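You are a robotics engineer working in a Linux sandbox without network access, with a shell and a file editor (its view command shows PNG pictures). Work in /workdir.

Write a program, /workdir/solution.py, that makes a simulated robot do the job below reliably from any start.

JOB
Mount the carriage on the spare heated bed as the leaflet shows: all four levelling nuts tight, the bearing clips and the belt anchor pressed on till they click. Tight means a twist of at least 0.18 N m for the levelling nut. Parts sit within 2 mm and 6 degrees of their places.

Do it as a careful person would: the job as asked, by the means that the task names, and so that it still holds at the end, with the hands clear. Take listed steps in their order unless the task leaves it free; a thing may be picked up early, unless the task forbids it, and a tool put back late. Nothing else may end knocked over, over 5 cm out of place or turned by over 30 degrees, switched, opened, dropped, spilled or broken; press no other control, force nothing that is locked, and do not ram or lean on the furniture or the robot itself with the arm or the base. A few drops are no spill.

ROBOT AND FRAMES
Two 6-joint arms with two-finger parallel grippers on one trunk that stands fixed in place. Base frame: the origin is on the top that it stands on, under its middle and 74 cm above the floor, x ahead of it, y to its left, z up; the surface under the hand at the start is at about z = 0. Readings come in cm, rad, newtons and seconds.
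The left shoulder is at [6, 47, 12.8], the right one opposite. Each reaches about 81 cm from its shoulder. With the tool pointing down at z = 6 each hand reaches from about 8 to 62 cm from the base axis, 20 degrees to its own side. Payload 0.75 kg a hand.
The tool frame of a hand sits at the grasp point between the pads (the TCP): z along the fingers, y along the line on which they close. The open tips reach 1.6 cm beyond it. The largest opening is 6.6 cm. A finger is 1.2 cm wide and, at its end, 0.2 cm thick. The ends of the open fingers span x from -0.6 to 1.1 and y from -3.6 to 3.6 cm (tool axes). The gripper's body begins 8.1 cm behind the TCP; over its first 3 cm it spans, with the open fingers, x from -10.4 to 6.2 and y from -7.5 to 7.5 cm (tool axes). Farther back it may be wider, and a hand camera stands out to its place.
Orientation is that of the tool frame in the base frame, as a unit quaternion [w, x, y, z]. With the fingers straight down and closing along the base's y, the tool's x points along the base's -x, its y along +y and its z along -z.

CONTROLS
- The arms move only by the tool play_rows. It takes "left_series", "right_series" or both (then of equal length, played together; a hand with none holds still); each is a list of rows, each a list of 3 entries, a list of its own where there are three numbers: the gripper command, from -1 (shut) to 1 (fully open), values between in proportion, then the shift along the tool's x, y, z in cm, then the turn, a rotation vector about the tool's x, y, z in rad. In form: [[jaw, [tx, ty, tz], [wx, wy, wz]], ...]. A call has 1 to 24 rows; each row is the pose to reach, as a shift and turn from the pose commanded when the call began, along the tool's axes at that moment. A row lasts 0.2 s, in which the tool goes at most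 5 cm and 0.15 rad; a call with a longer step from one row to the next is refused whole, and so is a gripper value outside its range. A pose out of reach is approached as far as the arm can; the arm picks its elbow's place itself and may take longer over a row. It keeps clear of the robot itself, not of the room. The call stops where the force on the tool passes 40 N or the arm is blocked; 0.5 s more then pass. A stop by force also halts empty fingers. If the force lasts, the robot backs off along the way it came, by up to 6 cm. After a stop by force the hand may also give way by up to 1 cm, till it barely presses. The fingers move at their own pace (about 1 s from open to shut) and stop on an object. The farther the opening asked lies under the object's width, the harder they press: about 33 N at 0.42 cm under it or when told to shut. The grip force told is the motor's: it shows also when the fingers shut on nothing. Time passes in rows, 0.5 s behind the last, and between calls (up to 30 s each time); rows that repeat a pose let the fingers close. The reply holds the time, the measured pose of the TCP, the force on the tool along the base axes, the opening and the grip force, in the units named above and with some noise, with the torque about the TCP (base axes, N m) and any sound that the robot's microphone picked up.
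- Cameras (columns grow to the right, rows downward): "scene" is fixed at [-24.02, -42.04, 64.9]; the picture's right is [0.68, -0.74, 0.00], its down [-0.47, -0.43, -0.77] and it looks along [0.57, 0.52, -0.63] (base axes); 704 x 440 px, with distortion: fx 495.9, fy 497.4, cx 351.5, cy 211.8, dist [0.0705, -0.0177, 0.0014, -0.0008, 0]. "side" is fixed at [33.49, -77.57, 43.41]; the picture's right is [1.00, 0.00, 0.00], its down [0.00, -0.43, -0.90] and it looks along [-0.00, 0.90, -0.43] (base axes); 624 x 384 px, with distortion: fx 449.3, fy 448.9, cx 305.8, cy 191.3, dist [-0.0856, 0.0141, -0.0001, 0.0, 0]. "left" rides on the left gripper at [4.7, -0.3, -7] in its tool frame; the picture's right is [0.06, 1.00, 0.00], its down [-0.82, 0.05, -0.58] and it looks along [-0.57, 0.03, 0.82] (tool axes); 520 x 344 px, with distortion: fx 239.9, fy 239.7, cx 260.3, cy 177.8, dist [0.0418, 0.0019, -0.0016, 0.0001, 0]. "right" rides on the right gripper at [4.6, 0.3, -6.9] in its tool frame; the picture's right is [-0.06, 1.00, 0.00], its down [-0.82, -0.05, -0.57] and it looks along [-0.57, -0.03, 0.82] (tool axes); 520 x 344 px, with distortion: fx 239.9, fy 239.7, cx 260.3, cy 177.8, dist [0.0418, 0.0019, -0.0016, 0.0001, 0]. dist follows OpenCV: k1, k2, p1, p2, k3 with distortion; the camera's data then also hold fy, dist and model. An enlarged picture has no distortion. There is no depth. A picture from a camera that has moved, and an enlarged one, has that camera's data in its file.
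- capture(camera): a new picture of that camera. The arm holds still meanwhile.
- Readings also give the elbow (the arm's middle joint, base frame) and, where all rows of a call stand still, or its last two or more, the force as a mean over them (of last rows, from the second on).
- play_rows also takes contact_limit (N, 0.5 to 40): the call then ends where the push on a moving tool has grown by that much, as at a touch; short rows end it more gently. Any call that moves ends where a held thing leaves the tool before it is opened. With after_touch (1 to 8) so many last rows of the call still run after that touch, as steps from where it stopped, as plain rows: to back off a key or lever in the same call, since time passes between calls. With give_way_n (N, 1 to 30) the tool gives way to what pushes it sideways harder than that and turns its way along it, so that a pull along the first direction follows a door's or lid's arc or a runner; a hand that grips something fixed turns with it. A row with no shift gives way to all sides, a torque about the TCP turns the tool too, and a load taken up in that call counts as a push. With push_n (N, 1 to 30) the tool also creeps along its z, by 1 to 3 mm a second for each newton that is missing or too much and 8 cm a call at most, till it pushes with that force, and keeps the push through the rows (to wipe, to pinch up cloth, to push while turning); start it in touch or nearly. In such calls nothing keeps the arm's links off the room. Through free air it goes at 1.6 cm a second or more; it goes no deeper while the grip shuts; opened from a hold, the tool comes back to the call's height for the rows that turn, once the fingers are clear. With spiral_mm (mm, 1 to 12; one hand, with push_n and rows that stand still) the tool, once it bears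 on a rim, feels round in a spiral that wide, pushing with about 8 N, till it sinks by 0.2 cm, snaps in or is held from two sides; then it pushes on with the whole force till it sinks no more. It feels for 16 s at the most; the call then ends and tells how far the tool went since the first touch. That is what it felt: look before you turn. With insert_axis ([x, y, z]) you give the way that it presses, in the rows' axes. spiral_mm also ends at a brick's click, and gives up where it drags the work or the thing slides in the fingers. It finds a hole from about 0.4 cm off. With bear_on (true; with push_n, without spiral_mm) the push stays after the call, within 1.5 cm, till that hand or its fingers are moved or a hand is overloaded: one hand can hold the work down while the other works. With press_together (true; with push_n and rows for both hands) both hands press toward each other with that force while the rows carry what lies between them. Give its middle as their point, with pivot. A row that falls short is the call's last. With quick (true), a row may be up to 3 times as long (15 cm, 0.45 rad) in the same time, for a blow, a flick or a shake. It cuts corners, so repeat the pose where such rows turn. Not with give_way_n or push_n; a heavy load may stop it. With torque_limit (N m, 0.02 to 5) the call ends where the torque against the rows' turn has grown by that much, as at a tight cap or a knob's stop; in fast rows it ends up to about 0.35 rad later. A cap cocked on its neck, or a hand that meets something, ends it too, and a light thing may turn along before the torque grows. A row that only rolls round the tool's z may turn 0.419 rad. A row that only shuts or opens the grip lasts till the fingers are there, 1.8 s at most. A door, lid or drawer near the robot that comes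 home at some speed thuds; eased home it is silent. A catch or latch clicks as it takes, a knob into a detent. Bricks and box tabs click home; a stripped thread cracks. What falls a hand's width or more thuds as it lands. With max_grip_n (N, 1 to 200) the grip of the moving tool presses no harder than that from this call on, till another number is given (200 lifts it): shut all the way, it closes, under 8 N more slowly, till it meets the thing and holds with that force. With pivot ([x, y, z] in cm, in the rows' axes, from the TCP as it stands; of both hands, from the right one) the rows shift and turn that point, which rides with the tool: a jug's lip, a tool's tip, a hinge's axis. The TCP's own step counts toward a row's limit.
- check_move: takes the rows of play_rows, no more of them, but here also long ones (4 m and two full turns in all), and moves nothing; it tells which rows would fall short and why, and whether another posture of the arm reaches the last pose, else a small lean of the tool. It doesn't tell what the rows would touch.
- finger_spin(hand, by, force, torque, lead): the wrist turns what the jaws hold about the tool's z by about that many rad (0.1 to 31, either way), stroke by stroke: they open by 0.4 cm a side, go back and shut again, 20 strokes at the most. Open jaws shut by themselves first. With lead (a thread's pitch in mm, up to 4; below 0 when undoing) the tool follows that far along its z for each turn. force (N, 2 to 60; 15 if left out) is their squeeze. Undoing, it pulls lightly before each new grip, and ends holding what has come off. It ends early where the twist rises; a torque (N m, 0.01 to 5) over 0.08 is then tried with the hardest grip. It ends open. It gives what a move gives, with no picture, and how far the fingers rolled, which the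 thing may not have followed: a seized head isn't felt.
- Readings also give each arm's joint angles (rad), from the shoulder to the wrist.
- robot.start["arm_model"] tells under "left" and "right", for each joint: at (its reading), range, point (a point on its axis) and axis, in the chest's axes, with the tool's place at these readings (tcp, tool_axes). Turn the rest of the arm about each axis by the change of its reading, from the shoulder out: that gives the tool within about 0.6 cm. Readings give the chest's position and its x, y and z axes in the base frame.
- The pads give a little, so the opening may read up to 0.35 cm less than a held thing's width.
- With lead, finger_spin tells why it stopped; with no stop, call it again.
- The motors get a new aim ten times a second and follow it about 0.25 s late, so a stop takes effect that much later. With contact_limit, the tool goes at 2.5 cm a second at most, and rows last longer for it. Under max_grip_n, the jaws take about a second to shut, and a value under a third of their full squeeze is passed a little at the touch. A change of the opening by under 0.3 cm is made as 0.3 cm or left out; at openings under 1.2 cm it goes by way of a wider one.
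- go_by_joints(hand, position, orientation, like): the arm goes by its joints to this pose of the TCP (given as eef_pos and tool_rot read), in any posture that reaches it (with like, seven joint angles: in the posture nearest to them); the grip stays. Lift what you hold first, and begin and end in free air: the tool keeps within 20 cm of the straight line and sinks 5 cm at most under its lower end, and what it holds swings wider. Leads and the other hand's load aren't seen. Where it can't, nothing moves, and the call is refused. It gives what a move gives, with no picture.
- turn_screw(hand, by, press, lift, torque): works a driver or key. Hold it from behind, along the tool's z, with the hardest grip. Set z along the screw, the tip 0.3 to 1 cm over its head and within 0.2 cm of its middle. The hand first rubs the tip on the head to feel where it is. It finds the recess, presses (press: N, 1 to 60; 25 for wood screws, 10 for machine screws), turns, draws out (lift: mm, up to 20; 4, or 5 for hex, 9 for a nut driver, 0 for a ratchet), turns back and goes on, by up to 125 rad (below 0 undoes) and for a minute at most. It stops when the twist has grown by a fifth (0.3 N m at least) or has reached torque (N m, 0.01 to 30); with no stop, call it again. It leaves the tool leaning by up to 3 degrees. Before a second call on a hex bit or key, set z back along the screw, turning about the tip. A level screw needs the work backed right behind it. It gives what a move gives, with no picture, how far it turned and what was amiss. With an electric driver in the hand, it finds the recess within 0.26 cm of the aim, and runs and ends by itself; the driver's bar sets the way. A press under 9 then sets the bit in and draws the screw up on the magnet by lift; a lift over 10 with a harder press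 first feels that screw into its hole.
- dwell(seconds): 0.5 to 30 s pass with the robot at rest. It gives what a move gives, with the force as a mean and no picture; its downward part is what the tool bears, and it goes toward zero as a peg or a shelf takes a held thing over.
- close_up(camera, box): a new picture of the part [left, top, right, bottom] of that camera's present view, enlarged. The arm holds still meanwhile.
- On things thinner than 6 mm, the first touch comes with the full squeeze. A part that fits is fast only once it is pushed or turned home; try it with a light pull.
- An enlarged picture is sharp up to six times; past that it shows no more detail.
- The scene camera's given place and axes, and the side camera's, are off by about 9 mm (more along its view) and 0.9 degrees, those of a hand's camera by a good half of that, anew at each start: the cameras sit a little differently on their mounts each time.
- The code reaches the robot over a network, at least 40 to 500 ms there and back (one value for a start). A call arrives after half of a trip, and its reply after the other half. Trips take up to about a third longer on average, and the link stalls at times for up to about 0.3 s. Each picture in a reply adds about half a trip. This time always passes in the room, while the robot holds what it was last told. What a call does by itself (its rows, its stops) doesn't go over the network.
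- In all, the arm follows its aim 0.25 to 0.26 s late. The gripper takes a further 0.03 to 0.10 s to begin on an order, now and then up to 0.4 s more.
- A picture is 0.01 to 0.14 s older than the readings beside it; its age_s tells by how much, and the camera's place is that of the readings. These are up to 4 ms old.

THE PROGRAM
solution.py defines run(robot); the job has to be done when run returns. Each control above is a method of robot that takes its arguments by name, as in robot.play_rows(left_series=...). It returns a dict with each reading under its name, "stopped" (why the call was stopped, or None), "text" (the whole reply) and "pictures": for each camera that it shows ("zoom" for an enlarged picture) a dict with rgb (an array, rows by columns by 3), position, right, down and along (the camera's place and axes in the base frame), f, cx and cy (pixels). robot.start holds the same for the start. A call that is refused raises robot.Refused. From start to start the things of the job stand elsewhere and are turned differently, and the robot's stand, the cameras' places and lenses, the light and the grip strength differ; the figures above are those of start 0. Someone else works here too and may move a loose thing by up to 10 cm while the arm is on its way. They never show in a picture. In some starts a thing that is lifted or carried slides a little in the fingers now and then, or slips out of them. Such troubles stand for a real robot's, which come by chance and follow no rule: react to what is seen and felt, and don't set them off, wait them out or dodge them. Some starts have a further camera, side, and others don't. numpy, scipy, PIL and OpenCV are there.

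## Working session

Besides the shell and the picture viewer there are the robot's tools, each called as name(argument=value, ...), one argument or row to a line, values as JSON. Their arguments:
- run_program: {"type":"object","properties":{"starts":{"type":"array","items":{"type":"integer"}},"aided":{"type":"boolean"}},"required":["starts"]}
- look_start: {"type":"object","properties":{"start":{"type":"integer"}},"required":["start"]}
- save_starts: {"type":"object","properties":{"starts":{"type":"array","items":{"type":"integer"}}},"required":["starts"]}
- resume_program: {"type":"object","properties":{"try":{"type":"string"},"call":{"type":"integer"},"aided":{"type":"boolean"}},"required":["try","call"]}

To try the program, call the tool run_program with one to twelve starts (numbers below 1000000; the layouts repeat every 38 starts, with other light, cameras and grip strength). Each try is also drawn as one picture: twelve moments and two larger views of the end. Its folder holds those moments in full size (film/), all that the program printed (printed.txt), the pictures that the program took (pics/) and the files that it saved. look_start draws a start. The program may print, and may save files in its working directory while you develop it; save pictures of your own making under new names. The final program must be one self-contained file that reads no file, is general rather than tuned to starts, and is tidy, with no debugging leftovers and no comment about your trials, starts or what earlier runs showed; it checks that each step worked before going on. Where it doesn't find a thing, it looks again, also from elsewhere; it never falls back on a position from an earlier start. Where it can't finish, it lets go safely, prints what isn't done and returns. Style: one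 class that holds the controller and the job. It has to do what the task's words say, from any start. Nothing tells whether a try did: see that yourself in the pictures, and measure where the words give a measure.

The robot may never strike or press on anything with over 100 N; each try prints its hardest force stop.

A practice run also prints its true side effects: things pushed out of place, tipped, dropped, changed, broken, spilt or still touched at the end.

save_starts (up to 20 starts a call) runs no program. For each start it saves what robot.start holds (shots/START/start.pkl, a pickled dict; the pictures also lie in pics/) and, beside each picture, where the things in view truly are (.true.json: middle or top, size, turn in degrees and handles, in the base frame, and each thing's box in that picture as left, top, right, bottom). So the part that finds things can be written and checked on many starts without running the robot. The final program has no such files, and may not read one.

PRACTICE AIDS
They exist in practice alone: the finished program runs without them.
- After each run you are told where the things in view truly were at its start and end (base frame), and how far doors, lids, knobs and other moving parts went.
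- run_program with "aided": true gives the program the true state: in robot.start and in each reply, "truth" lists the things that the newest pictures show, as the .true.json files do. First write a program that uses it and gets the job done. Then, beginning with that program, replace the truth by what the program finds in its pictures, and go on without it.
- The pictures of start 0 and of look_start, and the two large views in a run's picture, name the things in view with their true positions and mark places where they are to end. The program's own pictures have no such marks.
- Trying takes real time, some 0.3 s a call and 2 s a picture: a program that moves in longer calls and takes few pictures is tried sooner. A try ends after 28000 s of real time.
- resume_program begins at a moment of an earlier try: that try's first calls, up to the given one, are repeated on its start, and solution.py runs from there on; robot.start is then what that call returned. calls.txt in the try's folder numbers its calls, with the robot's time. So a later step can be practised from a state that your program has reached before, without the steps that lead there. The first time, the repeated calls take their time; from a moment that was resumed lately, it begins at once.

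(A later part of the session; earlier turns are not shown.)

```bash
cd /workdir; cat src/c_vision.py
```

```text
# --------------------------------------------------------------------------------- vision

FINGER_EDGE = np.array([(1.8, 2.08, -3), (0.85, 0.12, 1.6), (0.85, 0, 1.6), (-0.16, 0, 1.6), (-1.8, 0.45, -3)])
FINGER_HULLS = [np.r_[FINGER_EDGE, [(-3, 0.8, -6.5), (2.4, 3.3, -6), (-2, 4, -6)]],
                np.array(list(product((-2, 2.3), (0.7, 5), (-3.3, -6))))]
GRID = np.arange(-90.0, 91)
OVEREXPOSED = 248


def level_grid(axis):
    """Points on the table whose x and y both run through some values."""
    return np.stack(np.broadcast_arrays(axis[:, None], axis, 0), -1)


def make_view(picture, wood=WOOD):
    axes = np.array([picture["right"], picture["down"], picture["along"]], float).T
    image = picture["rgb"].astype(np.float32)
    lens = picture.get("dist")
    return Record(image=image, wood=wood, free=np.ones(image.shape[:2], np.uint8),
                  focal=np.array([picture["f"], picture.get("fy", picture["f"])]),
                  centre=np.array([picture["cx"], picture["cy"]]),
                  lens=np.zeros(5) if lens is None else np.array(lens, float),
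                  pose=pose(Rotation.from_matrix(axes).as_matrix(), picture["position"]))


def project(view, frame, points):
    """Pixels of points that are given in a frame."""
    seen = apply(inv(view.pose) @ frame, points)
    x, y = np.moveaxis(np.clip(seen[..., :2] / np.maximum(seen[..., 2:], 1e-3), -4, 4), -1, 0)
    k1, k2, p1, p2, k3 = view.lens
    r = np.minimum(x * x + y * y, 2)
    gain = 1 + r * (k1 + r * (k2 + r * k3))
    bent = [x * gain + 2 * p1 * x * y + p2 * (r + 2 * x * x), y * gain + p1 * (r + 2 * y * y) + 2 * p2 * x * y]
    return np.stack(bent, -1) * view.focal + view.centre


def to_level(view, pixels, height):
    """Where the rays through some pixels come down to a height; far away if they never do."""
    flat = (np.array(pixels, float) - view.centre) / view.focal
    flat = cv2.undistortPoints(flat.reshape(-1, 1, 2), np.eye(3), view.lens)[:, 0]
    rays, eye = np.c_[flat, np.ones(len(flat))] @ view.pose[:3, :3].T, view.pose[:3, 3]
    return eye + rays * ((height - eye[2]) / np.minimum(rays[:, 2:], -1e-3))


def shows(view, pixels):
    """Which pixels lie inside the picture and are not behind the hand."""
    rows, columns = view.free.shape
    u, v = np.moveaxis(np.round(pixels).astype(int), -1, 0)
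    inside = (u > 2) & (u < columns - 3) & (v > 2) & (v < rows - 3)
    return inside & (view.free[np.clip(v, 0, rows - 1), np.clip(u, 0, columns - 1)] > 0)


def sample(image, pixels):
    pixels = pixels.astype(np.float32)
    return cv2.remap(image, pixels[..., 0], pixels[..., 1], cv2.INTER_LINEAR, borderMode=cv2.BORDER_REPLICATE)


def silhouette(view, frame, hulls, margin=0):
    mask = np.zeros_like(view.free)
    for points in hulls:
        hull = cv2.convexHull(np.round(project(view, frame, points) * 16).astype(np.int32))
        cv2.fillConvexPoly(mask, hull, 1, shift=4)
    return cv2.dilate(mask, np.ones((2 * margin + 1,) * 2))


def log_chroma(colours):
    logs = np.log(colours + 6)
    return np.stack([logs[..., 0] - logs[..., 1], logs[..., 2] - logs[..., 1]], -1)


def table_chroma(view, bed):
    """Samples of the table's colour from round the bed, where it is neither overexposed nor dark."""
    cells = level_grid(np.arange(-20, 20.1, 0.5))
    pixels = project(view, bed @ shift(z=-BED_HEIGHT), cells)
    colours = sample(view.image, pixels)[shows(view, pixels) & (beside(cells, (12.5, 10)) > 1.5)]
    return log_chroma(colours[(colours[:, 0] > 70) & (colours[:, 0] < OVEREXPOSED)])


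def hue_distances(view, colours):
    """How far colours lie from each material of CHROMA."""
    chroma = (log_chroma(colours) - view.wood).astype(np.float32)[..., None, :]
    start, end = np.array(list(CHROMA.values()), np.float32).transpose(1, 0, 2)
    # A part is pale only where it shines; in the shade such a colour is wood that the part lights up.
    shade = np.clip(np.log(np.percentile(view.image[::4, ::4, 0], 75) / (colours[..., 0] + 6)), 0, 1)[..., None]
    burnt = colours[..., None, :2] > OVEREXPOSED
    along = ((chroma - start) * (end - start)).sum(-1) / length(end - start) ** 2
    along = np.clip(along, 0.7 * shade * np.equal(HUES, "clip"),
                    1 + (shade - 0.4 * burnt[..., 0]) * np.equal(HUES, "wood"))
    miss = chroma - start - along[..., None] * (end - start)
    # An overexposed red or green may truly be brighter than it reads.
    return length(np.where(burnt & (miss * (1, -1) < 0), 0.25 * miss, miss))


def hue_mask(view, name):
    """The pixels that have a material's colour."""
    if not hasattr(view, "hues"):
        distances = hue_distances(view, cv2.GaussianBlur(view.image, (0, 0), 0.8))
        view.hues = np.where(distances.min(2) < 0.3, distances.argmin(2), -1)
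    return (view.hues == HUES.index(name)).astype(np.uint8) & view.free


def paper_mask(view):
    """The pixels of wide white things."""
    wood, green = hue_mask(view, "wood") > 0, view.image[..., 1]
    white = hue_mask(view, "bearing") & (green > (1.25 * np.median(green[wood]) if wood.any() else 150))
    size = 2 * int(0.6 * view.focal[0] / view.pose[2, 3]) + 1
    white = cv2.morphologyEx(white, cv2.MORPH_CLOSE, np.ones((3, 3)))
    return cv2.dilate(cv2.morphologyEx(white, cv2.MORPH_OPEN, np.ones((size, size))), np.ones((5, 5)))


def outline(view, frame, body, spacing=5):
    """Marks, some pixels apart, on those edges of a shape that show as a clean step in colour."""
    eye = apply(inv(frame), view.pose[:3, 3])
    solid, first, second = body.owners.T
    front = body.normals @ eye > body.offsets
    crease = np.abs(body.normals[solid, first, 2] - body.normals[solid, second, 2]) > 0.7
    edges = np.flatnonzero((front[solid, first] != front[solid, second]) | (front[solid, first] & crease))
    starts, ways = body.starts[edges], body.ends[edges] - body.starts[edges]
    counts = np.ceil(length(ways) / length(starts + ways / 2 - eye) * view.focal[0] / spacing).astype(int)
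    shares = np.concatenate([(np.arange(n) + 0.5) / n for n in counts])
    starts, ways, solid = (np.repeat(values, counts, 0) for values in (starts, ways, solid[edges]))
    marks = Record(points=starts + shares[:, None] * ways, along=unit(ways), solid=solid)
    marks = subset(marks, shows(view, project(view, frame, marks.points)))
    if not len(marks.points):
        return marks
    marks.out = unit(np.cross(marks.along, marks.points - eye))
    marks.out *= np.where(((marks.points - body.middles[marks.solid]) * marks.out).sum(1) < 0, -1, 1)[:, None]
    step = 2 / view.focal[0] * length(marks.points - eye)[:, None] * marks.out
    hits, shades = zip(*[cast(body, eye, marks.points + k * step) for k in (-1, -0.1, 0.1, 1)])
    material = body.materials[np.array(hits)]
    colour = np.array(list(COLOURS.values()))[material] * np.array(shades)[..., None]
    marks.inner, marks.outer, marks.contrast = material[1], material[2], unit(colour[1] - colour[2])
    mirror = (marks.inner == MATERIALS.index("bearing")) & (marks.outer != MATERIALS.index("hole"))
    return subset(marks, (hits[1] == marks.solid) & ~mirror & (length(colour[1] - colour[2]) > 45)
                  & (length(colour[0] - colour[1]) < 30) & (length(colour[2] - colour[3]) < 30))


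def find_edges(view, frame, marks, reach):
    """Looks across each mark of an outline, up to reach pixels far, for the step that it predicts."""
    pixels = project(view, frame, marks.points)
    tangent = unit(project(view, frame, marks.points + 0.01 * marks.along) - pixels)
    normal = tangent[:, ::-1] * (1, -1)
    normal *= np.sign(((project(view, frame, marks.points + 0.01 * marks.out) - pixels) * normal).sum(1))[:, None]
    steps = np.arange(-reach - 2.5, reach + 2.51, 0.5)
    grid = pixels[:, None] + steps[:, None] * normal[:, None]
    profile = sum(sample(view.image, grid + k * tangent[:, None]) for k in (-1, 0, 1)) / 3
    change = (profile[:, 2:-6] + profile[:, 3:-5] - profile[:, 5:-3] - profile[:, 6:-2]) / 3
    strength = (change * marks.contrast[:, None]).sum(2)
    weight = np.tile(np.exp(-0.5 * (steps[4:-4] / reach) ** 2), (len(pixels), 1))
    for name in ("spacer", "nut", "clip", "anchor"):
        rim = (marks.inner == MATERIALS.index(name)) & (marks.inner != marks.outer)
        if rim.any():
            distances = hue_distances(view, profile[rim])
            lead = np.delete(distances, HUES.index(name), -1).min(-1) - distances[..., HUES.index(name)]
            member = np.clip(0.5 + lead / 0.3, 0, 1)
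            strength[rim] = length(change[rim])
            weight[rim] *= np.clip(2 * (member[:, :-8] - member[:, 8:]), 0, 1)
    before, peak, after = strength[:, :-2], strength[:, 1:-1], strength[:, 2:]
    merit = np.where((peak >= before) & (peak > after), peak * weight[:, 1:-1], 0)
    best = np.arange(len(pixels)), merit.argmax(1)
    bend = np.minimum(before[best] - 2 * peak[best] + after[best], -1e-6)
    found = pixels + (steps[5:-5][best[1]] + 0.25 * (before[best] - after[best]) / bend)[:, None] * normal
    visible = shows(view, pixels)
    edges = Record(points=marks.points, pixels=found, normal=normal, inner=marks.inner)
    return subset(edges, visible & shows(view, found) & (merit[best] > 3)), visible.sum()


def edge_errors(view, frame, edges):
    return ((project(view, frame, edges.points) - edges.pixels) * edges.normal).sum(1)


def track(view, marks_from, prior, spread, reaches=(6, 3, 2), start=None):
    """Fits a pose to a picture by its outline. The spread tells how sure the prior is, in its own axes."""
    frame, stiffness = prior if start is None else start, np.diag(1 / np.array(spread, float) ** 2)
    for reach in reaches:
        marks = marks_from(frame)
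        edges, visible = find_edges(view, frame, marks, reach) if len(marks.points) else (marks, 0)
        if len(edges.points) < 6:
            return Record(pose=prior, score=0, count=0)
        slopes = jacobian(lambda step: edge_errors(view, frame @ twist(step), edges), np.zeros(6))
        errors, step = edge_errors(view, frame, edges), np.zeros(6)
        for rounds in range(1, 7):
            scale = max(reach / 2 / rounds, 0.6)
            weights = 1 / (1 + ((errors + slopes @ step) / scale) ** 2) ** 2
            information = slopes.T @ (weights[:, None] * slopes)
            pull = slopes.T @ (weights * errors) + stiffness @ untwist(inv(prior) @ frame)
            step = -np.linalg.solve(information + stiffness, pull)
        frame = frame @ twist(step)
    count = (np.abs(edge_errors(view, frame, edges)) < max(1, view.focal[0] / 500)).sum()
    return Record(pose=frame, score=count / visible, count=count, information=information, edges=edges)


def track_shape(view, body, prior, spread, reaches=(6, 3, 2), start=None):
    return track(view, lambda frame: outline(view, frame, body), prior, spread, reaches, start)


def track_part(view, kind, body, prior, spread, reaches):
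    """Fits a part. A nut is fitted as a disc first, and then by its teeth, however they stand."""
    fit = track_shape(view, body, prior, spread, reaches)
    if kind == "nut":
        spins = turn(Z, np.arange(4) * TOOTH_ANGLE / 4)
        fits = [track_shape(view, TOOTHED_NUT, prior @ spin, (*spread[:5], 0.2), (5, 3, 2), fit.pose @ spin)
                for spin in spins]
        fit = max(fits, key=lambda fit: fit.count)
        fit.pose = fit.pose @ turn(Z, -heading(inv(prior) @ fit.pose))
    return fit


def find_bearing(view, frame, standing):
    """Searches round a pose for the two dark rings of a lying bearing, or for the dark end of a standing one.

    Gives the pose at which they show best, or None.
    """
    pixel = length(frame[:3, 3] - view.pose[:3, 3]) / view.focal[0]
    grey = np.log(cv2.GaussianBlur(view.image.mean(2), (0, 0), 0.035 / pixel) + 10)
    steps, top = np.arange(-1.2, 1.2, 0.06), np.array([0, 0, 2.4 if standing else 1.3])
    offsets = np.array(list(product(steps, steps, [0])))
    middles = project(view, frame, offsets + top) - project(view, frame, top)
    best = None, 0.15
    for angle in [0] if standing else np.arange(-90, 90, 5) * DEG:
        if standing:
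            lines = [top + radius * turn(Z, np.arange(12) * 30 * DEG)[:, :3, 0] for radius in (0.5, 0.69, 0.69)]
        else:
            eye = apply(inv(frame @ turn(Z, angle)), view.pose[:3, 3])
            arc = np.arctan2(eye[0], eye[2] - 0.75) + np.linspace(-1, 1, 6)
            lines = [[(0.75 * np.sin(a), y + aside, 0.75 + 0.75 * np.cos(a)) for a in arc for y in (-RING, RING)]
                     for aside in (0, -0.15, 0.15)]
        lines = project(view, frame @ turn(Z, angle), lines)
        dark, left, right = (sample(grey, middles[:, None] + line) for line in lines)
        darker = np.clip(np.minimum(left, right) - dark, -0.1, 0.7).reshape(len(offsets), -1, 2).mean(1).min(1)
        if darker.max() > best[1]:
            best = frame @ shift(*offsets[darker.argmax()]) @ turn(Z, angle), darker.max()
    return best[0]


def finger_marks(opening, eye):
    """The outline of the dark fingertips, as the hand's camera sees it."""
    points, along, away = [], [], []
    for side, (first, last, count, out) in product((-1, 1), ((0, 1, 14, 1), (2, 3, 6, -1), (4, 3, 14, -1))):
        start, end = (FINGER_EDGE[[first, last]] + (0, opening / 2, 0)) * (1, side, 1)
        points += list(np.linspace(start, end, count + 2)[1:-1])
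        along += [unit(end - start)] * count
        away += [(max(out, 0), side * out, max(out, 0))] * count
    points, along = np.array(points), np.array(along)
    out = unit(np.cross(along, points - eye))
    black = np.full(len(points), MATERIALS.index("black"))
    return Record(points=points, along=along, out=out * np.sign((out * away).sum(1))[:, None], inner=black,
                  outer=0 * black, contrast=np.tile(-unit(np.array([1, 0.6, 0.4])), (len(points), 1)))


def bed_rim(view):
    """Pixels on the border of the biggest red patch, save where the picture or a finger cuts it off."""
    mask = cv2.morphologyEx(hue_mask(view, "bed"), cv2.MORPH_OPEN, np.ones((3, 3)))
    count, labels, stats, _ = cv2.connectedComponentsWithStats(mask)
    if count < 2 or stats[1:, cv2.CC_STAT_AREA].max() < 500:
        return None
    patch = (labels == 1 + stats[1:, cv2.CC_STAT_AREA].argmax()).astype(np.uint8)
    cv2.fillConvexPoly(patch, cv2.convexHull(cv2.findNonZero(patch)), 1)
    rim = cv2.findContours(patch, cv2.RETR_EXTERNAL, cv2.CHAIN_APPROX_NONE)[0][0][::2, 0]
    true = cv2.erode(view.free, np.ones((9, 9)), borderValue=0) & cv2.dilate(mask, np.ones((5, 5)))
    rim = rim[true[rim[:, 1], rim[:, 0]] > 0]
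    return rim if len(rim) > 40 else None


def red_places(view):
    """The two poses that the bed may have if it is the biggest red patch of a picture; none without such a patch."""
    rim = bed_rim(view)
    if rim is None:
        return []
    middle, _, angle = cv2.minAreaRect(to_level(view, rim, BED_HEIGHT)[:, :2].astype(np.float32))
    return [shift(*middle, BED_HEIGHT) @ turn(Z, (angle + more) * DEG) for more in (0, 90)]


def fit_bed(view, guess):
    """Fits the bed, first to the border of its red face and then by all its edges. Gives None if it doesn't fit."""
    rim = bed_rim(view)
    if rim is None:
        return None
    points = np.r_[[view.pose[:3, 3]], to_level(view, rim, BED_HEIGHT)]

    def placed(error):
        return view.pose @ twist(error) @ inv(view.pose) @ guess

    def misses(error):
        ends = apply(inv(placed(error)), points)
        hits = ends[0] + (ends[1:] - ends[0]) * ends[0, 2] / (ends[0, 2] - ends[1:, 2:])
        return np.r_[(np.abs(hits[:, :2]) - (11, 8.5)).max(1), error[:3] * 0.3, error[3:] * 3]

    error = np.zeros(6)
    for loss, scale in (("soft_l1", 0.5), ("cauchy", 0.2)):
        error = least_squares(misses, error, loss=loss, f_scale=scale).x
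    if np.mean(np.abs(misses(error)[:-6]) < 0.5) < 0.6:
        return None
    fit = track_shape(view, shape(SOLIDS["bed"] + SOLIDS["nest"]), placed(error), [1] * 3 + [0.1] * 3, (5, 3, 2, 2))
    return fit if fit.score > 0.7 and fit.count > 120 else None


def patches(view, kind):
    """The borders of the whole patches of a part's colour."""
    mask = hue_mask(view, kind) & ~paper_mask(view) if kind == "bearing" else hue_mask(view, kind)
    mask = cv2.morphologyEx(mask, cv2.MORPH_OPEN, np.ones((3, 3)))
    if kind == "bearing":
        mask = cv2.morphologyEx(mask, cv2.MORPH_CLOSE, np.ones((5, 5)))
    clear = cv2.erode(view.free, np.ones((3, 3)), borderValue=0)
    for border in cv2.findContours(mask, cv2.RETR_LIST, cv2.CHAIN_APPROX_NONE)[0]:
        if cv2.contourArea(border, True) < -20 and clear[border[:, 0, 1], border[:, 0, 0]].mean() > 0.93:
            yield border[:, 0]


def overlap(view, border, rest, frame):
    """Slides a part over its floor to cover a patch. Gives the pose and the share that they have in common."""
    scale, middle = 48 / np.ptp(border, axis=0).max(), border.mean(0)

    def paint(polygons):
        canvas = np.zeros((96, 96), np.uint8)
        for polygon in polygons:
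            cv2.fillPoly(canvas, [np.round(((polygon - middle) * scale + 48) * 16).astype(np.int32)], 1, shift=4)
        return canvas

    def centre(canvas):
        moments = cv2.moments(canvas, True)
        return (np.array([moments["m10"], moments["m01"]]) / max(moments["m00"], 1) - 48) / scale + middle

    patch = cv2.dilate(paint([border]), np.ones((int(scale / 2) * 2 + 1,) * 2))
    for _ in range(2):
        covered = paint([cv2.convexHull(project(view, frame, hull).astype(np.float32))[:, 0] for hull in rest.hulls])
        ends = to_level(view, [centre(patch), centre(covered)], frame[2, 3] + rest.size[2] / 2)
        frame = shift(*ends[0] - ends[1]) @ frame
    return frame, (patch & covered).sum() / (patch | covered).sum()


def guesses(view, border, kind, floor):
    """The ways in which a part could lie so as to make a patch, the likeliest first."""
    middle = to_level(view, [border.mean(0)], floor + 0.8)[0]
    depth = apply(inv(view.pose), middle)[2]
    pixel_area = depth ** 3 / view.focal[0] ** 2 / length(middle - view.pose[:3, 3])
    area = (cv2.contourArea(border) + len(border) / 2) * pixel_area
    if not (5 < area < 14 if kind == "nut" else 1.3 < area < 9):
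        return []
    found = []
    for rest in RESTS[kind]:
        lopsided = kind in ("clip", "anchor") and rest.righted is RESTS[kind][0]
        for first in (0, 180)[:1 + lopsided]:
            angles = [0] if rest.round else np.arange(first, first + 180, 12) * DEG
            fits = [overlap(view, border, rest, shift(*middle[:2], floor) @ turn(Z, angle)) for angle in angles]
            frame, share = max(fits, key=lambda fit: fit[1])
            found.append(Record(kind=kind, rest=rest, pose=frame, share=share))
    return sorted(found, key=lambda guess: -guess.share)


def stands_alone(view, border):
    """Whether a patch is surrounded by bare table or paper."""
    ring = (border - border.mean(0)) * 1.3 + 4 * unit(border - border.mean(0)) + border.mean(0)
    u, v = np.round(ring[shows(view, ring)]).astype(int).T
    return (hue_mask(view, "wood") | paper_mask(view))[v, u].sum() > 0.55 * len(u)


def far_edge(views, nearest):
    """For each y of GRID, the x at which a leaflet stands on the table, at nearest or beyond."""
    cells = level_grid(GRID)
    votes = np.zeros(cells.shape[:2])
    for view in views:
        pixels, green = project(view, np.eye(4), cells), view.image[..., 1]
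        pale = hue_mask(view, "bearing") & (green > 0.7 * np.median(green[view.free > 0]))
        pale = cv2.morphologyEx(pale & view.unknown, cv2.MORPH_OPEN, np.ones((3, 3)))
        votes += shows(view, pixels) * sample(pale - 2.0 * hue_mask(view, "wood"), pixels)
    blocked = cv2.morphologyEx((votes > 0).astype(np.uint8), cv2.MORPH_CLOSE, np.ones((3, 5)))
    blocked = cv2.morphologyEx(blocked & (votes > -3), cv2.MORPH_OPEN, np.ones((1, 9)))
    blocked[GRID < nearest], blocked[-1] = 0, 1
    return cv2.erode(GRID[blocked.argmax(0)][None] - 0.5, np.ones((1, 5)))[0]


def rough_carriage(view, height):
    """The level pose at a height in which the carriage's plate best covers the dark and grey pixels of a picture."""
    axis, near = np.arange(-20, 80, 0.5), level_grid(np.arange(-15, 15.1, 0.5))
    pixels = project(view, shift(z=height), level_grid(axis))
    red = cv2.GaussianBlur(view.image[..., 0], (0, 0), 1)
    dark = red < (0.4 + 0.35 * hue_mask(view, "bearing")) * np.percentile(red[view.free > 0], 75)
    votes = (shows(view, pixels) * sample(2 * dark.astype(np.float32) - 1, pixels)).astype(np.float32)
    best = -np.inf, None
    for angle in np.arange(0, 180, 3) * DEG:
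        x, y, _ = np.abs(apply(turn(Z, -angle), near)).transpose(2, 0, 1)
        plate = (x < 11.1) & (y < 8.6) & ((y > 6.4) | (x < 6.9) & ((x > 3.5) | (y < 1.4)))
        around = (x < 12.6) & (y < 10.1) & ~plate
        scores = cv2.filter2D(votes, -1, plate / plate.sum() - around / around.sum(), borderType=cv2.BORDER_CONSTANT)
        if scores.max() > best[0]:
            i, j = np.unravel_index(scores.argmax(), scores.shape)
            best = scores.max(), shift(axis[i], axis[j], height) @ turn(Z, angle)
    return best[1]


def bare_table(views):
    """The cells of GRID that the pictures show to be bare wood."""
    cells = level_grid(GRID)
    votes = np.zeros(cells.shape[:2])
    for view in views:
        pixels = project(view, np.eye(4), cells)
        votes += shows(view, pixels) * sample(hue_mask(view, "wood") - np.float32(0.4), pixels)
    return votes > 0
```

```bash
cd /workdir; cat src/d_control.py
```

```text
# ------------------------------------------------------------------- controller and the job

# How far an arm may be from its drawing: joint zeros, camera seat, and the height and lean of its foot.
ARM_SPREAD = np.r_[0.02, 0.01, 0.01, 0.05, 0.05, 0.08, [1.0] * 3, [0.008] * 3, 0.1, 0.1, 0.1, 0.003, 0.003]
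TRAVEL_HEIGHT = 10
JAW_GAP = 1.3
LEANS = (0, 10, -10, 20, -20, 30, -30, 38, -38, 45, -45)
# A part that has tipped over is taken at this lean, and set down leaning the other way.
RIGHTING_LEAN = 38
# In a tight place the jaws may be turned and tipped by so many degrees from a part's faces; it then follows them.
SKEWS = list(product((0, 15, -15), (0, 12, -12)))
ANY_TURN, HALF_TURN = np.arange(0, 360, 15) * DEG, (0, np.pi)
# For each part: the grip that fits it (its spins and leans, the fingertips' height on the part, and where along
# the pads it sits), the turns that leave it the same, the share of its outline that a good fit explains, the
# heights over its seat at which it begins to go in and at which it is surely in, its play there in x and y, and
# whether it snaps on or else how far off its seat a picture may show it.
KINDS = {
    "spacer": Record(spins=(), leans=LEANS[:5], height=0.6, pad=0.3, turns=ANY_TURN, score=0.5,
                     entry=3.6, inside=3.1, play=(0.1, 0.1), snaps=False, leeway=(0.4, 0.4, 0.4)),
    "carriage": Record(spins=(0, 180), leans=(0,), height=0.12, pad=0.35, turns=HALF_TURN, score=0.6,
                       entry=1.8, inside=1.47, play=(0.1, 0.1), snaps=False, leeway=(0.4, 0.4, 0.3)),
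    "nut": Record(spins=(), leans=LEANS[:5], height=0.3, pad=0.3, turns=ANY_TURN, score=0.5,
                  entry=1.4, inside=1.07, play=(0.1, 0.1), snaps=False),
    "bearing": Record(spins=(0, 180), leans=LEANS[:3], height=0.65, pad=0.38, turns=HALF_TURN, score=0.55,
                      entry=0.4, inside=0.18, play=(0.3, 0.06), snaps=False, leeway=(0.25, 0.16, 0.2)),
    "clip": Record(spins=(90, 270), leans=(0,), height=0.8, pad=0.3, turns=HALF_TURN, score=0.6,
                   entry=0.6, inside=0.3, play=(0.2, 0.05), snaps=True),
    "anchor": Record(spins=(0, 90, 180, 270), leans=(0,), height=0.9, pad=0.3, turns=HALF_TURN, score=0.6,
                     entry=0.9, inside=0.3, play=(0.07, 0.07), snaps=True),
}
PLATE_HEIGHT = 2.2
# The steps of the leaflet: each kind of part with its seats in the bed's frame.
STEPS = {"spacer": [shift(x, y) for x, y in STUDS], "carriage": [shift(z=PLATE_HEIGHT)],
         "nut": [shift(x, y, PLATE_HEIGHT) for x, y in STUDS],
         "bearing": [shift(x, y, PLATE_HEIGHT) for x, y in CRADLES],
         "clip": [shift(x, y, PLATE_HEIGHT) for x, y in CRADLES], "anchor": [shift(z=PLATE_HEIGHT)]}
JOINT_STIFFNESS, WRIST_STIFFNESS, WRIST_FRICTION = 295, 13.3, 0.055
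# With the elbow bent less than this, the arm wanders up and down by itself.
STEADY_ELBOW = 0.8
# Its rounded edges make a held clip look so much farther from the camera's side of the hand than it is.
CLIP_BIAS = 0.06
NUT_OPENING, ROLL, TWIST = 5.0, 2.7, 0.31


class Assembler:
    """Drives the two arms and does the job."""

    def __init__(self, robot):
        self.robot = robot
        self.state = robot.start
        self.pictures = robot.start["pictures"]
        self.arms = {hand: Record(errors=np.zeros(len(ARM_SPREAD)), command=None, opening=FULL_OPENING,
                                  held=None, fingers=None, sightings=[], wood=WOOD, swatches=[]) for hand in SIDE}
        self.bed = None
        self.far_edge = np.full(len(GRID), 50.0)
        self.parts = []
        self.mounted = []
        self.bare = None
        self.clicks = 0
        self.surveys = 0
        self.failures = []

    # ---- readings and calibrated kinematics

    def call(self, control, **arguments):
        reply = getattr(self.robot, control)(**arguments)
        if "left_joint angles" in reply:
            self.state = reply
        self.clicks += any(sound in str(reply.get("heard")) for sound in ("snap", "click"))
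        return reply

    def joints(self, hand):
        """The joint readings, refined with the finer reading of the tool's place."""
        joints = np.array(self.state[hand + "_joint angles"])[[0, 1, 3, 4, 5, 6]]
        places = forward(hand, joints + 1e-5 * np.eye(7, 6))[:, :3, 3]
        return joints + 1e-5 * (self.state[hand + "_eef_pos"] - places[6]) @ np.linalg.pinv(places[:6] - places[6])

    def width(self, hand):
        return self.state[hand + "_gripper_width"]

    @staticmethod
    def foot(hand, errors):
        return shift(6, 47 * SIDE[hand]) @ twist(np.r_[errors[12:], 0]) @ shift(-6, -47 * SIDE[hand])

    def tool(self, hand, joints=None, errors=None):
        """The true pose of the tool at some joint readings."""
        joints = self.joints(hand) if joints is None else joints
        errors = self.arms[hand].errors if errors is None else errors
        return self.foot(hand, errors) @ forward(hand, joints + errors[:6])

    def mount(self, hand, errors=None):
        errors = self.arms[hand].errors if errors is None else errors
        return CAMERA_MOUNT[hand] @ twist(errors[6:12])

    def solve(self, hand, tool, roll=None):
        """The joint readings at which the tool truly has a pose, or None if it is out of reach.

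        Coming from a given roll, the wrist stays at the end of its range rather than jump to the other end.
        """
        errors = self.arms[hand].errors
        joints = inverse(hand, inv(self.foot(hand, errors)) @ tool)
        if joints is None:
            return None
        joints = joints - errors[:6]
        if roll is not None:
            joints[5] = np.clip(np.unwrap([roll, joints[5]])[1], *0.999 * JOINT_RANGE[:, 5])
        inside = (joints > JOINT_RANGE[0]).all() and (joints < JOINT_RANGE[1]).all()
        return joints if inside and arm_is_clear(hand, joints) else None

    # ---- motion

    def slack(self, hand, joints):
        held = self.arms[hand].held
        return joint_slack(hand, joints, 0.22 if held and held.kind == "carriage" else 0)

    def resync(self, hand):
        """Makes the arm's command known again after a call that has changed it by itself."""
        arm, joints = self.arms[hand], self.joints(hand)
        arm.command = joints - np.mean(self.slack(hand, joints), 0)
        target = forward(hand, arm.command)
        try:
            self.call("go_by_joints", hand=hand, position=target[:3, 3].tolist(),
                      orientation=np.roll(Rotation.from_matrix(target[:3, :3]).as_quat(), 1).tolist(),
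                      like=self.state[hand + "_joint angles"])
        except self.robot.Refused:
            arm.command = joints

    def send(self, hand, commands):
        """Plays joint commands as rows. Returns the last reply; a stop ends the series."""
        arm, dense = self.arms[hand], []
        for before, after in zip([arm.command] + commands, commands):
            for count in range(int(np.abs(after - before).max() / 0.15) + 1, 200):
                between = np.linspace(before, after, count + 1)
                steps = untwist(inv(forward(hand, between[:-1])) @ forward(hand, between[1:]))
                if length(steps[:, :3]).max() < 4.5 and length(steps[:, 3:]).max() < 0.14:
                    break
            dense += list(between[1:])
        for batch in np.array_split(np.array(dense), (len(dense) + 19) // 20):
            steps = untwist(inv(forward(hand, arm.command)) @ forward(hand, batch))
            reply = self.play(hand, steps, batch[-1])
            if reply["stopped"]:
                break
        return reply

    def play(self, hand, steps, command, **limits):
        """Plays shifts and turns that end at a joint command."""
        arm = self.arms[hand]
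        jaw = float(np.clip(2 * arm.opening / FULL_OPENING - 1, -1, 1))
        rows = [[jaw, step[:3], step[3:]] for step in steps.tolist()]
        reply = self.call("play_rows", **{hand + "_series": rows}, **limits)
        arm.command = command
        if reply["stopped"] or "out of reach" in reply["text"]:
            self.resync(hand)
        if "force" in (reply["stopped"] or ""):
            self.note_bump(hand)
        if arm.held and self.width(hand) < arm.held.width - 0.5:
            raise InterruptedError(f"the {arm.held.kind} has slipped out of the {hand} hand")
        return reply

    def note_bump(self, hand):
        """Takes what a hand has met in the air, far ahead, for a leaflet, and keeps clear of it from now on."""
        x, y, z = apply(self.tool(hand), hand_points(self.width(hand))).T
        if z.min() > 2.5 and x[z.argmin()] > 52:
            near = np.abs(GRID - y[z.argmin()]) < 10
            self.far_edge[near] = np.minimum(self.far_edge[near], (x - 0.48 * z).max() - 1)

    def roll(self, hand, angle, pace=0.41, **limits):
        """Rolls the tool about its own axis to an angle, clockwise from the middle of its range."""
        command = self.arms[hand].command
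        way = angle + SIDE[hand] * command[5]
        shares = np.r_[np.linspace(0, 1, int(abs(way) / pace) + 2)[1:], 1]
        steps = np.outer(shares, (0, 0, 0, 0, 0, way))
        return self.play(hand, steps, np.r_[command[:5], -SIDE[hand] * angle], **limits)

    def follow(self, hand, path):
        """Drives the joints through a path of readings, leading each by its friction."""
        arm, here = self.arms[hand], self.joints(hand)
        moving = np.abs(np.array(path) - here).max(0) > 4e-4
        lag, commands, previous = here - arm.command, [], here
        for joints in path:
            rising, falling = self.slack(hand, joints)
            if np.abs(joints - here).max() < 0.1:
                rising, falling = np.minimum(rising, lag), np.maximum(falling, lag)
            step = (joints - previous) * moving
            lag = np.where(step > 0, rising, np.where(step < 0, falling, lag))
            commands += [] if commands else [here - lag]
            commands.append(joints - lag)
            previous = joints
        self.send(hand, commands)

    @staticmethod
    def eased(rows):
        """Shares of a way that takes about so many rows, beginning and ending gently."""
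        time = np.linspace(0, 1, int(1.3 * rows) + 3)[1:]
        return time - 0.7 * np.sin(2 * np.pi * time) / (2 * np.pi)

    def line(self, hand, target, speed=12):
        """Moves the tool straight to a true pose, as far as the arm reaches."""
        start = self.tool(hand)
        step = untwist(inv(start) @ target)
        rows = max(length(step[:3]) / (0.2 * speed), length(step[3:]) / 0.1)
        path = [self.joints(hand)]
        for share in self.eased(rows):
            joints = self.solve(hand, start @ twist(share * step), path[-1][5])
            path += [] if joints is None else [joints]
        if len(path) > 1:
            self.follow(hand, path[1:])

    def swing(self, hand, goal):
        """Moves by the joints to a set of readings."""
        here = self.joints(hand)
        rows = np.abs((goal - here) / (0.07, 0.07, 0.09, 0.11, 0.11, 0.11)).max()
        self.follow(hand, [here + share * (goal - here) for share in self.eased(rows)])

    def relax(self, hand):
        """Puts each joint's command in the middle of its friction, where the joint doesn't creep."""
        joints = self.joints(hand)
        goal = joints - np.mean(self.slack(hand, joints), 0)
        self.send(hand, list(np.linspace(self.arms[hand].command, goal, 4)[1:]))

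    def radius(self, hand):
        return length(self.tool(hand)[:2, 3] - shoulder(hand)[:2])

    def sink(self, hand, depth):
        """Lowers or lifts the tool a little by the shoulder alone, which gives the cleanest path."""
        arm, joints = self.arms[hand], self.joints(hand)
        goal = arm.command.copy()
        goal[1] = joints[1] + depth / self.radius(hand) - self.slack(hand, joints)[int(depth < 0)][1]
        self.send(hand, list(np.linspace(arm.command, goal, 5)[1:]))

    def hover(self, hand, tool, height):
        """Goes to where the shoulder alone can lower the tool by a height into a pose."""
        joints = self.solve(hand, tool)
        if joints is not None:
            self.line(hand, self.tool(hand, joints - SHOULDER * height / self.radius(hand)), speed=6)
            self.relax(hand)

    def trim(self, hand, offset, goal, tolerance, twist_tolerance):
        """Steers the wrist until a frame on the tool, lowered by the shoulder, would land on a goal."""
        def miss(joints):
            for _ in range(2):
                joints = joints + SHOULDER * ((self.tool(hand, joints) @ offset)[2, 3] - goal[2, 3]) / radius
            landed = self.tool(hand, joints) @ offset
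            return np.r_[goal[:2, 3] - landed[:2, 3], heading(goal @ inv(landed))]

        radius = self.radius(hand)
        for attempt in range(10):
            joints = self.joints(hand)
            error = miss(joints)
            self.say('  trim', error * [1, 1, 57])
            if max(length(error[:2]) / tolerance, abs(error[2]) / twist_tolerance) < 1 + attempt / 10:
                break
            step = -np.linalg.solve(jacobian(miss, joints)[:, 3:], error)
            command = self.arms[hand].command + np.r_[0, 0, 0, step] * (1 if length(error[:2]) > 0.15 else 0.7)
            command[3:] = np.clip(command, *JOINT_RANGE)[3:]
            # The robot ignores very small changes, so the shoulder makes a detour within its friction.
            self.send(hand, [command - 0.005 * SHOULDER, command] * 2)

    def feel_down(self, hand, offset, height, step=0.25):
        """Lowers a frame on the tool to a height, or until it meets something. Tells how far above it stays."""
        def above():
            return (self.tool(hand) @ offset)[2, 3] - height

        self.sink(hand, max(above() - 2 * step, 0.1))
        pressed, softness = 0, max(1, (self.radius(hand) / 46) ** 2)
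        while above() > 0.05 and pressed < softness * (0.3 if above() < 3 * step else 0.6):
            before, way = above(), min(step, above() + 0.05)
            command = self.arms[hand].command + SHOULDER * way / self.radius(hand)
            self.send(hand, [command] * 2)
            pressed = max(0, pressed + way - before + above())
            self.say('  feel %.2f %.2f' % (above(), pressed), (self.tool(hand) @ offset)[:2, 3], self.state[hand + '_wrist_force'])
        return above()

    def press(self, hand, force):
        """Pushes straight down with about a force (N), to which the shoulder and the elbow each give their share."""
        arm, joints = self.arms[hand], self.joints(hand)
        rising, falling = self.slack(hand, joints)
        goal = joints - (rising + (falling - rising) * (1 - SHOULDER) / 2)
        goal += joint_torques(hand, joints, [(5, (0, 0, -force), TIP)]) / JOINT_STIFFNESS
        goal = np.where((0, 1, 1, 0, 0, 0), goal, arm.command)
        self.send(hand, list(np.linspace(arm.command, goal, 4)[1:]) + [goal])

    def clearance(self, tool, opening, blocks=()):
        """Least room between the hand and the table, the trunk, the leaflets and some blocks."""
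        points = hand_points(opening)
        margin = np.clip(-0.12 * points[:, 2], 0, 1)
        points = apply(tool, points)
        x, y, z = points.T
        trunk_radius = np.interp(z, (4, 7, 11, 13, 40), (5.1, 4.3, 3.5, 2.3, 7))
        trunk = np.hypot(x + 0.35 * np.maximum(z - 11, 0), y) - trunk_radius
        gaps = [z + 0.3, trunk, np.maximum((np.interp(y, GRID, self.far_edge) - x) * 0.9 + z * 0.43, z - 30)]
        for frame, half, radius, top in blocks:
            local = apply(inv(frame), points)
            gaps.append(np.maximum(beside(local, half) - radius, local[:, 2] - top))
        return (np.min(gaps, 0) - margin).min()

    def travel(self, hand, target):
        """Goes to a pose by way of a height at which the hand passes over everything."""
        arm, goal = self.arms[hand], self.raised(hand, target, 0)
        for other in SIDE.keys() - {hand}:
            if self.tool(other)[1, 3] * SIDE[other] < 42 and target[1, 3] * SIDE[hand] < 46:
                self.park(other)
        ends = [self.tool(hand), target]
        for height in range(TRAVEL_HEIGHT, 34, 4):
            ways = [self.raised(hand, end, height) for end in ends]
            tools = self.tool(hand, np.linspace(*ways, 15))
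            if min(min(self.clearance(tool, arm.opening), tool[2, 3] - 8.5) for tool in tools[1:-1]) > 0.5:
                break
        if ends[0][2, 3] < height - 0.5:
            self.line(hand, self.tool(hand, ways[0]), speed=18)
        self.swing(hand, ways[1])
        if length(ways[1] - goal) > 1e-3:
            self.line(hand, self.tool(hand, goal), speed=18)

    def raised(self, hand, tool, height):
        """Joint readings for a pose lifted to a height, drawn toward the shoulder as far as need be."""
        inward = unit(shoulder(hand)[:2] - tool[:2, 3])
        for distance in np.arange(0, 30, 0.5):
            joints = self.solve(hand, shift(*distance * inward, max(0, height - tool[2, 3])) @ tool)
            if joints is not None:
                return joints
        return self.joints(hand)

    def park(self, hand):
        self.travel(hand, shift(34, 47 * SIDE[hand], 20) @ DOWN)

    # ---- pictures

    def look(self, hand, at=None, zoom=1):
        """A picture from a hand, with the camera's calibrated pose; enlarged round a point if one is given."""
        camera = self.tool(hand) @ self.mount(hand)
        if zoom == 1:
            picture = self.call("capture", camera=hand)["pictures"][hand]
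        else:
            whole = make_view(self.pictures[hand])
            whole.pose, size = camera, np.array(whole.free.shape[::-1])
            corner = np.clip(project(whole, np.eye(4), at) - size / zoom / 2, 0, size - size / zoom)
            area = np.r_[corner, corner + size / zoom].astype(int).tolist()
            picture = self.call("close_up", camera=hand, box=area)["pictures"]["zoom"]
        view = make_view(picture, self.arms[hand].wood)
        view.pose, view.tool, view.joints = camera, self.tool(hand), self.joints(hand)
        hulls = [(hull + (0, self.width(hand) / 2, 0)) * (1, side, 1) for hull in FINGER_HULLS for side in (-1, 1)]
        view.free = 1 - silhouette(view, view.tool, hulls, 3)
        return view

    def viewpoint(self, hand, point, distance, spin=0.0, lean=0.0, way=0.0):
        """A clear tool pose that points at a place from a distance, leaning as little as it must, or None."""
        swing = np.arctan2(*(point - shoulder(hand))[1::-1])
        for out, extra in product(sorted(np.arange(-25, 56, 5) * DEG, key=abs), (0, 0.5, -0.5, 1.2, -1.2)):
            tool = (shift(*point) @ turn(Z, swing) @ turn(Y, -out) @ turn(Z, way) @ turn(Y, -lean)
                    @ turn(Z, spin - swing + extra - way) @ DOWN @ shift(z=-distance))
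            if self.solve(hand, tool) is not None and self.clearance(tool, FULL_OPENING) > 1:
                return tool
        return None

    def look_at(self, hand, place, distance, spin=0.0, short=0):
        """Goes and takes a picture of a place, pointing so far short of it. Gives None if the hand can't get there."""
        tool = self.viewpoint(hand, apply(shift(*place[:2]) @ turn(Z, spin), (-short, 0, 0)), distance, spin)
        if tool is None:
            return None
        self.travel(hand, tool)
        return self.look(hand)

    # ---- calibration

    def see_fingers(self, hand):
        """Measures where the camera sits on the hand from the outline of the open fingers."""
        view = self.look(hand)
        view.free[:] = 1
        fit = track(view, lambda frame: finger_marks(self.width(hand), (inv(frame) @ view.pose)[:3, 3]),
                    view.tool, [1] * 3 + [0.008] * 3, (28, 20, 12, 6, 3, 2))
        if fit.score > 0.7:
            arm = self.arms[hand]
            arm.fingers = Record(seen=inv(view.pose) @ fit.pose, weights=self.whitening(fit.information, 0.005))
            arm.errors[6:12] = untwist(inv(arm.fingers.seen @ CAMERA_MOUNT[hand]))

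    @staticmethod
    def whitening(information, floor, noise=0):
        """Weights that turn the error of a fitted pose into numbers of about one."""
        spread = inv(information / 2 + 1e-6 * np.eye(6)) + np.diag([floor] * 3 + [floor / 30] * 3) ** 2 + noise
        return np.linalg.cholesky(inv(spread)).T

    def see_bed(self, hand):
        """Adds to a hand's calibration what it sees from where it is: the bed's pose and the table's colour."""
        def apart(joints):
            return untwist(inv(self.tool(hand, joints) @ self.mount(hand) @ seen) @ fit.pose)

        arm, view = self.arms[hand], self.look(hand)
        fit = fit_bed(view, self.bed)
        if fit:
            seen = inv(view.pose) @ fit.pose
            wobble = 7e-4 * jacobian(apart, view.joints)
            weights = self.whitening(fit.information, 0.01, wobble @ wobble.T)
            arm.sightings.append((view.joints, seen, weights))
            arm.swatches += list(table_chroma(view, fit.pose))
            arm.wood = np.median(arm.swatches, 0) if len(arm.swatches) > 2000 else WOOD

    def adjust(self):
        """Fits both arms' errors and the bed's place to all that the cameras have measured."""
        def unpack(scaled):
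            bed = shift(*scaled[:2] * 3) @ self.bed @ turn(Z, scaled[2] * 0.1)
            return bed, dict(zip(SIDE, scaled[3:].reshape(2, -1) * ARM_SPREAD))

        def misses(scaled):
            bed, errors = unpack(scaled)
            out = [scaled]
            for hand, arm in self.arms.items():
                mount = self.mount(hand, errors[hand])
                if arm.fingers:
                    out.append(arm.fingers.weights @ untwist(inv(mount @ arm.fingers.seen)))
                if arm.sightings:
                    joints, seen, weights = map(np.array, zip(*arm.sightings))
                    apart = untwist(inv(self.tool(hand, joints, errors[hand]) @ mount @ seen) @ bed)
                    out.append(np.einsum("nij,nj->ni", weights, apart).ravel())
            return np.concatenate(out)

        start = np.concatenate([np.zeros(3)] + [arm.errors / ARM_SPREAD for arm in self.arms.values()])
        start = least_squares(misses, start, max_nfev=6).x
        self.bed, errors = unpack(least_squares(misses, start, loss="soft_l1", f_scale=2, max_nfev=30).x)
        for hand, arm in self.arms.items():
            arm.errors = errors[hand]

    def find_bed(self):
        """Finds the bed with the left hand: where the first pictures show red, or else here and there on the table."""
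        places = [guess[:2, 3] for picture in self.pictures.values() for guess in red_places(make_view(picture))[:1]]
        places = [place for place in places if length(place - shoulder("left")[:2]) < 65]
        for place, spin in product(places + list(product((32, 22, 42), (10, 25, -5))), (0, -0.8)):
            for _ in range(2):
                view = self.look_at("left", place, 23, spin, 7)
                reds = red_places(view) if view else []
                fits = [fit for fit in (fit_bed(view, guess) for guess in reds) if fit and tilt(fit.pose) < 0.2]
                if fits:
                    bed = max(fits, key=lambda fit: fit.count).pose
                    self.bed = shift(*bed[:2, 3], BED_HEIGHT) @ turn(Z, heading(bed) % np.pi)
                    self.far_edge[:] = self.bed[0, 3] + 18
                    return
                if not reds:
                    break
                place = reds[0][:2, 3]
        raise RuntimeError("the bed was not found")

    def calibrate(self, hand):
        arm = self.arms[hand]
        for k, spin in enumerate([0, 0.9, 1.7, 2.5, -2.5, -1.7, -0.9, 0.2, 1.3, 2.1, -2.1, -1.3, -0.4, 0.5]):
            if len(arm.sightings) >= 8 and arm.fingers:
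                return
            distance, spin = (13, 19)[k % 2], spin + np.arctan2(*(self.bed[:3, 3] - shoulder(hand))[1::-1])
            tool = self.viewpoint(hand, self.bed[:3, 3], distance, spin)
            aim = self.bed[:3, 3] + (0 if tool is None else 4 * tool[:3, 0] * (1, 1, 0))
            tool = self.viewpoint(hand, aim, distance, spin, 0.2, 2.4 * k)
            if tool is None:
                continue
            self.travel(hand, tool)
            if not arm.fingers:
                self.see_fingers(hand)
            self.see_bed(hand)
            if len(arm.sightings) == 2:
                self.adjust()
        if len(arm.sightings) < 5:
            raise RuntimeError(f"the {hand} arm could not be calibrated on the bed")
```

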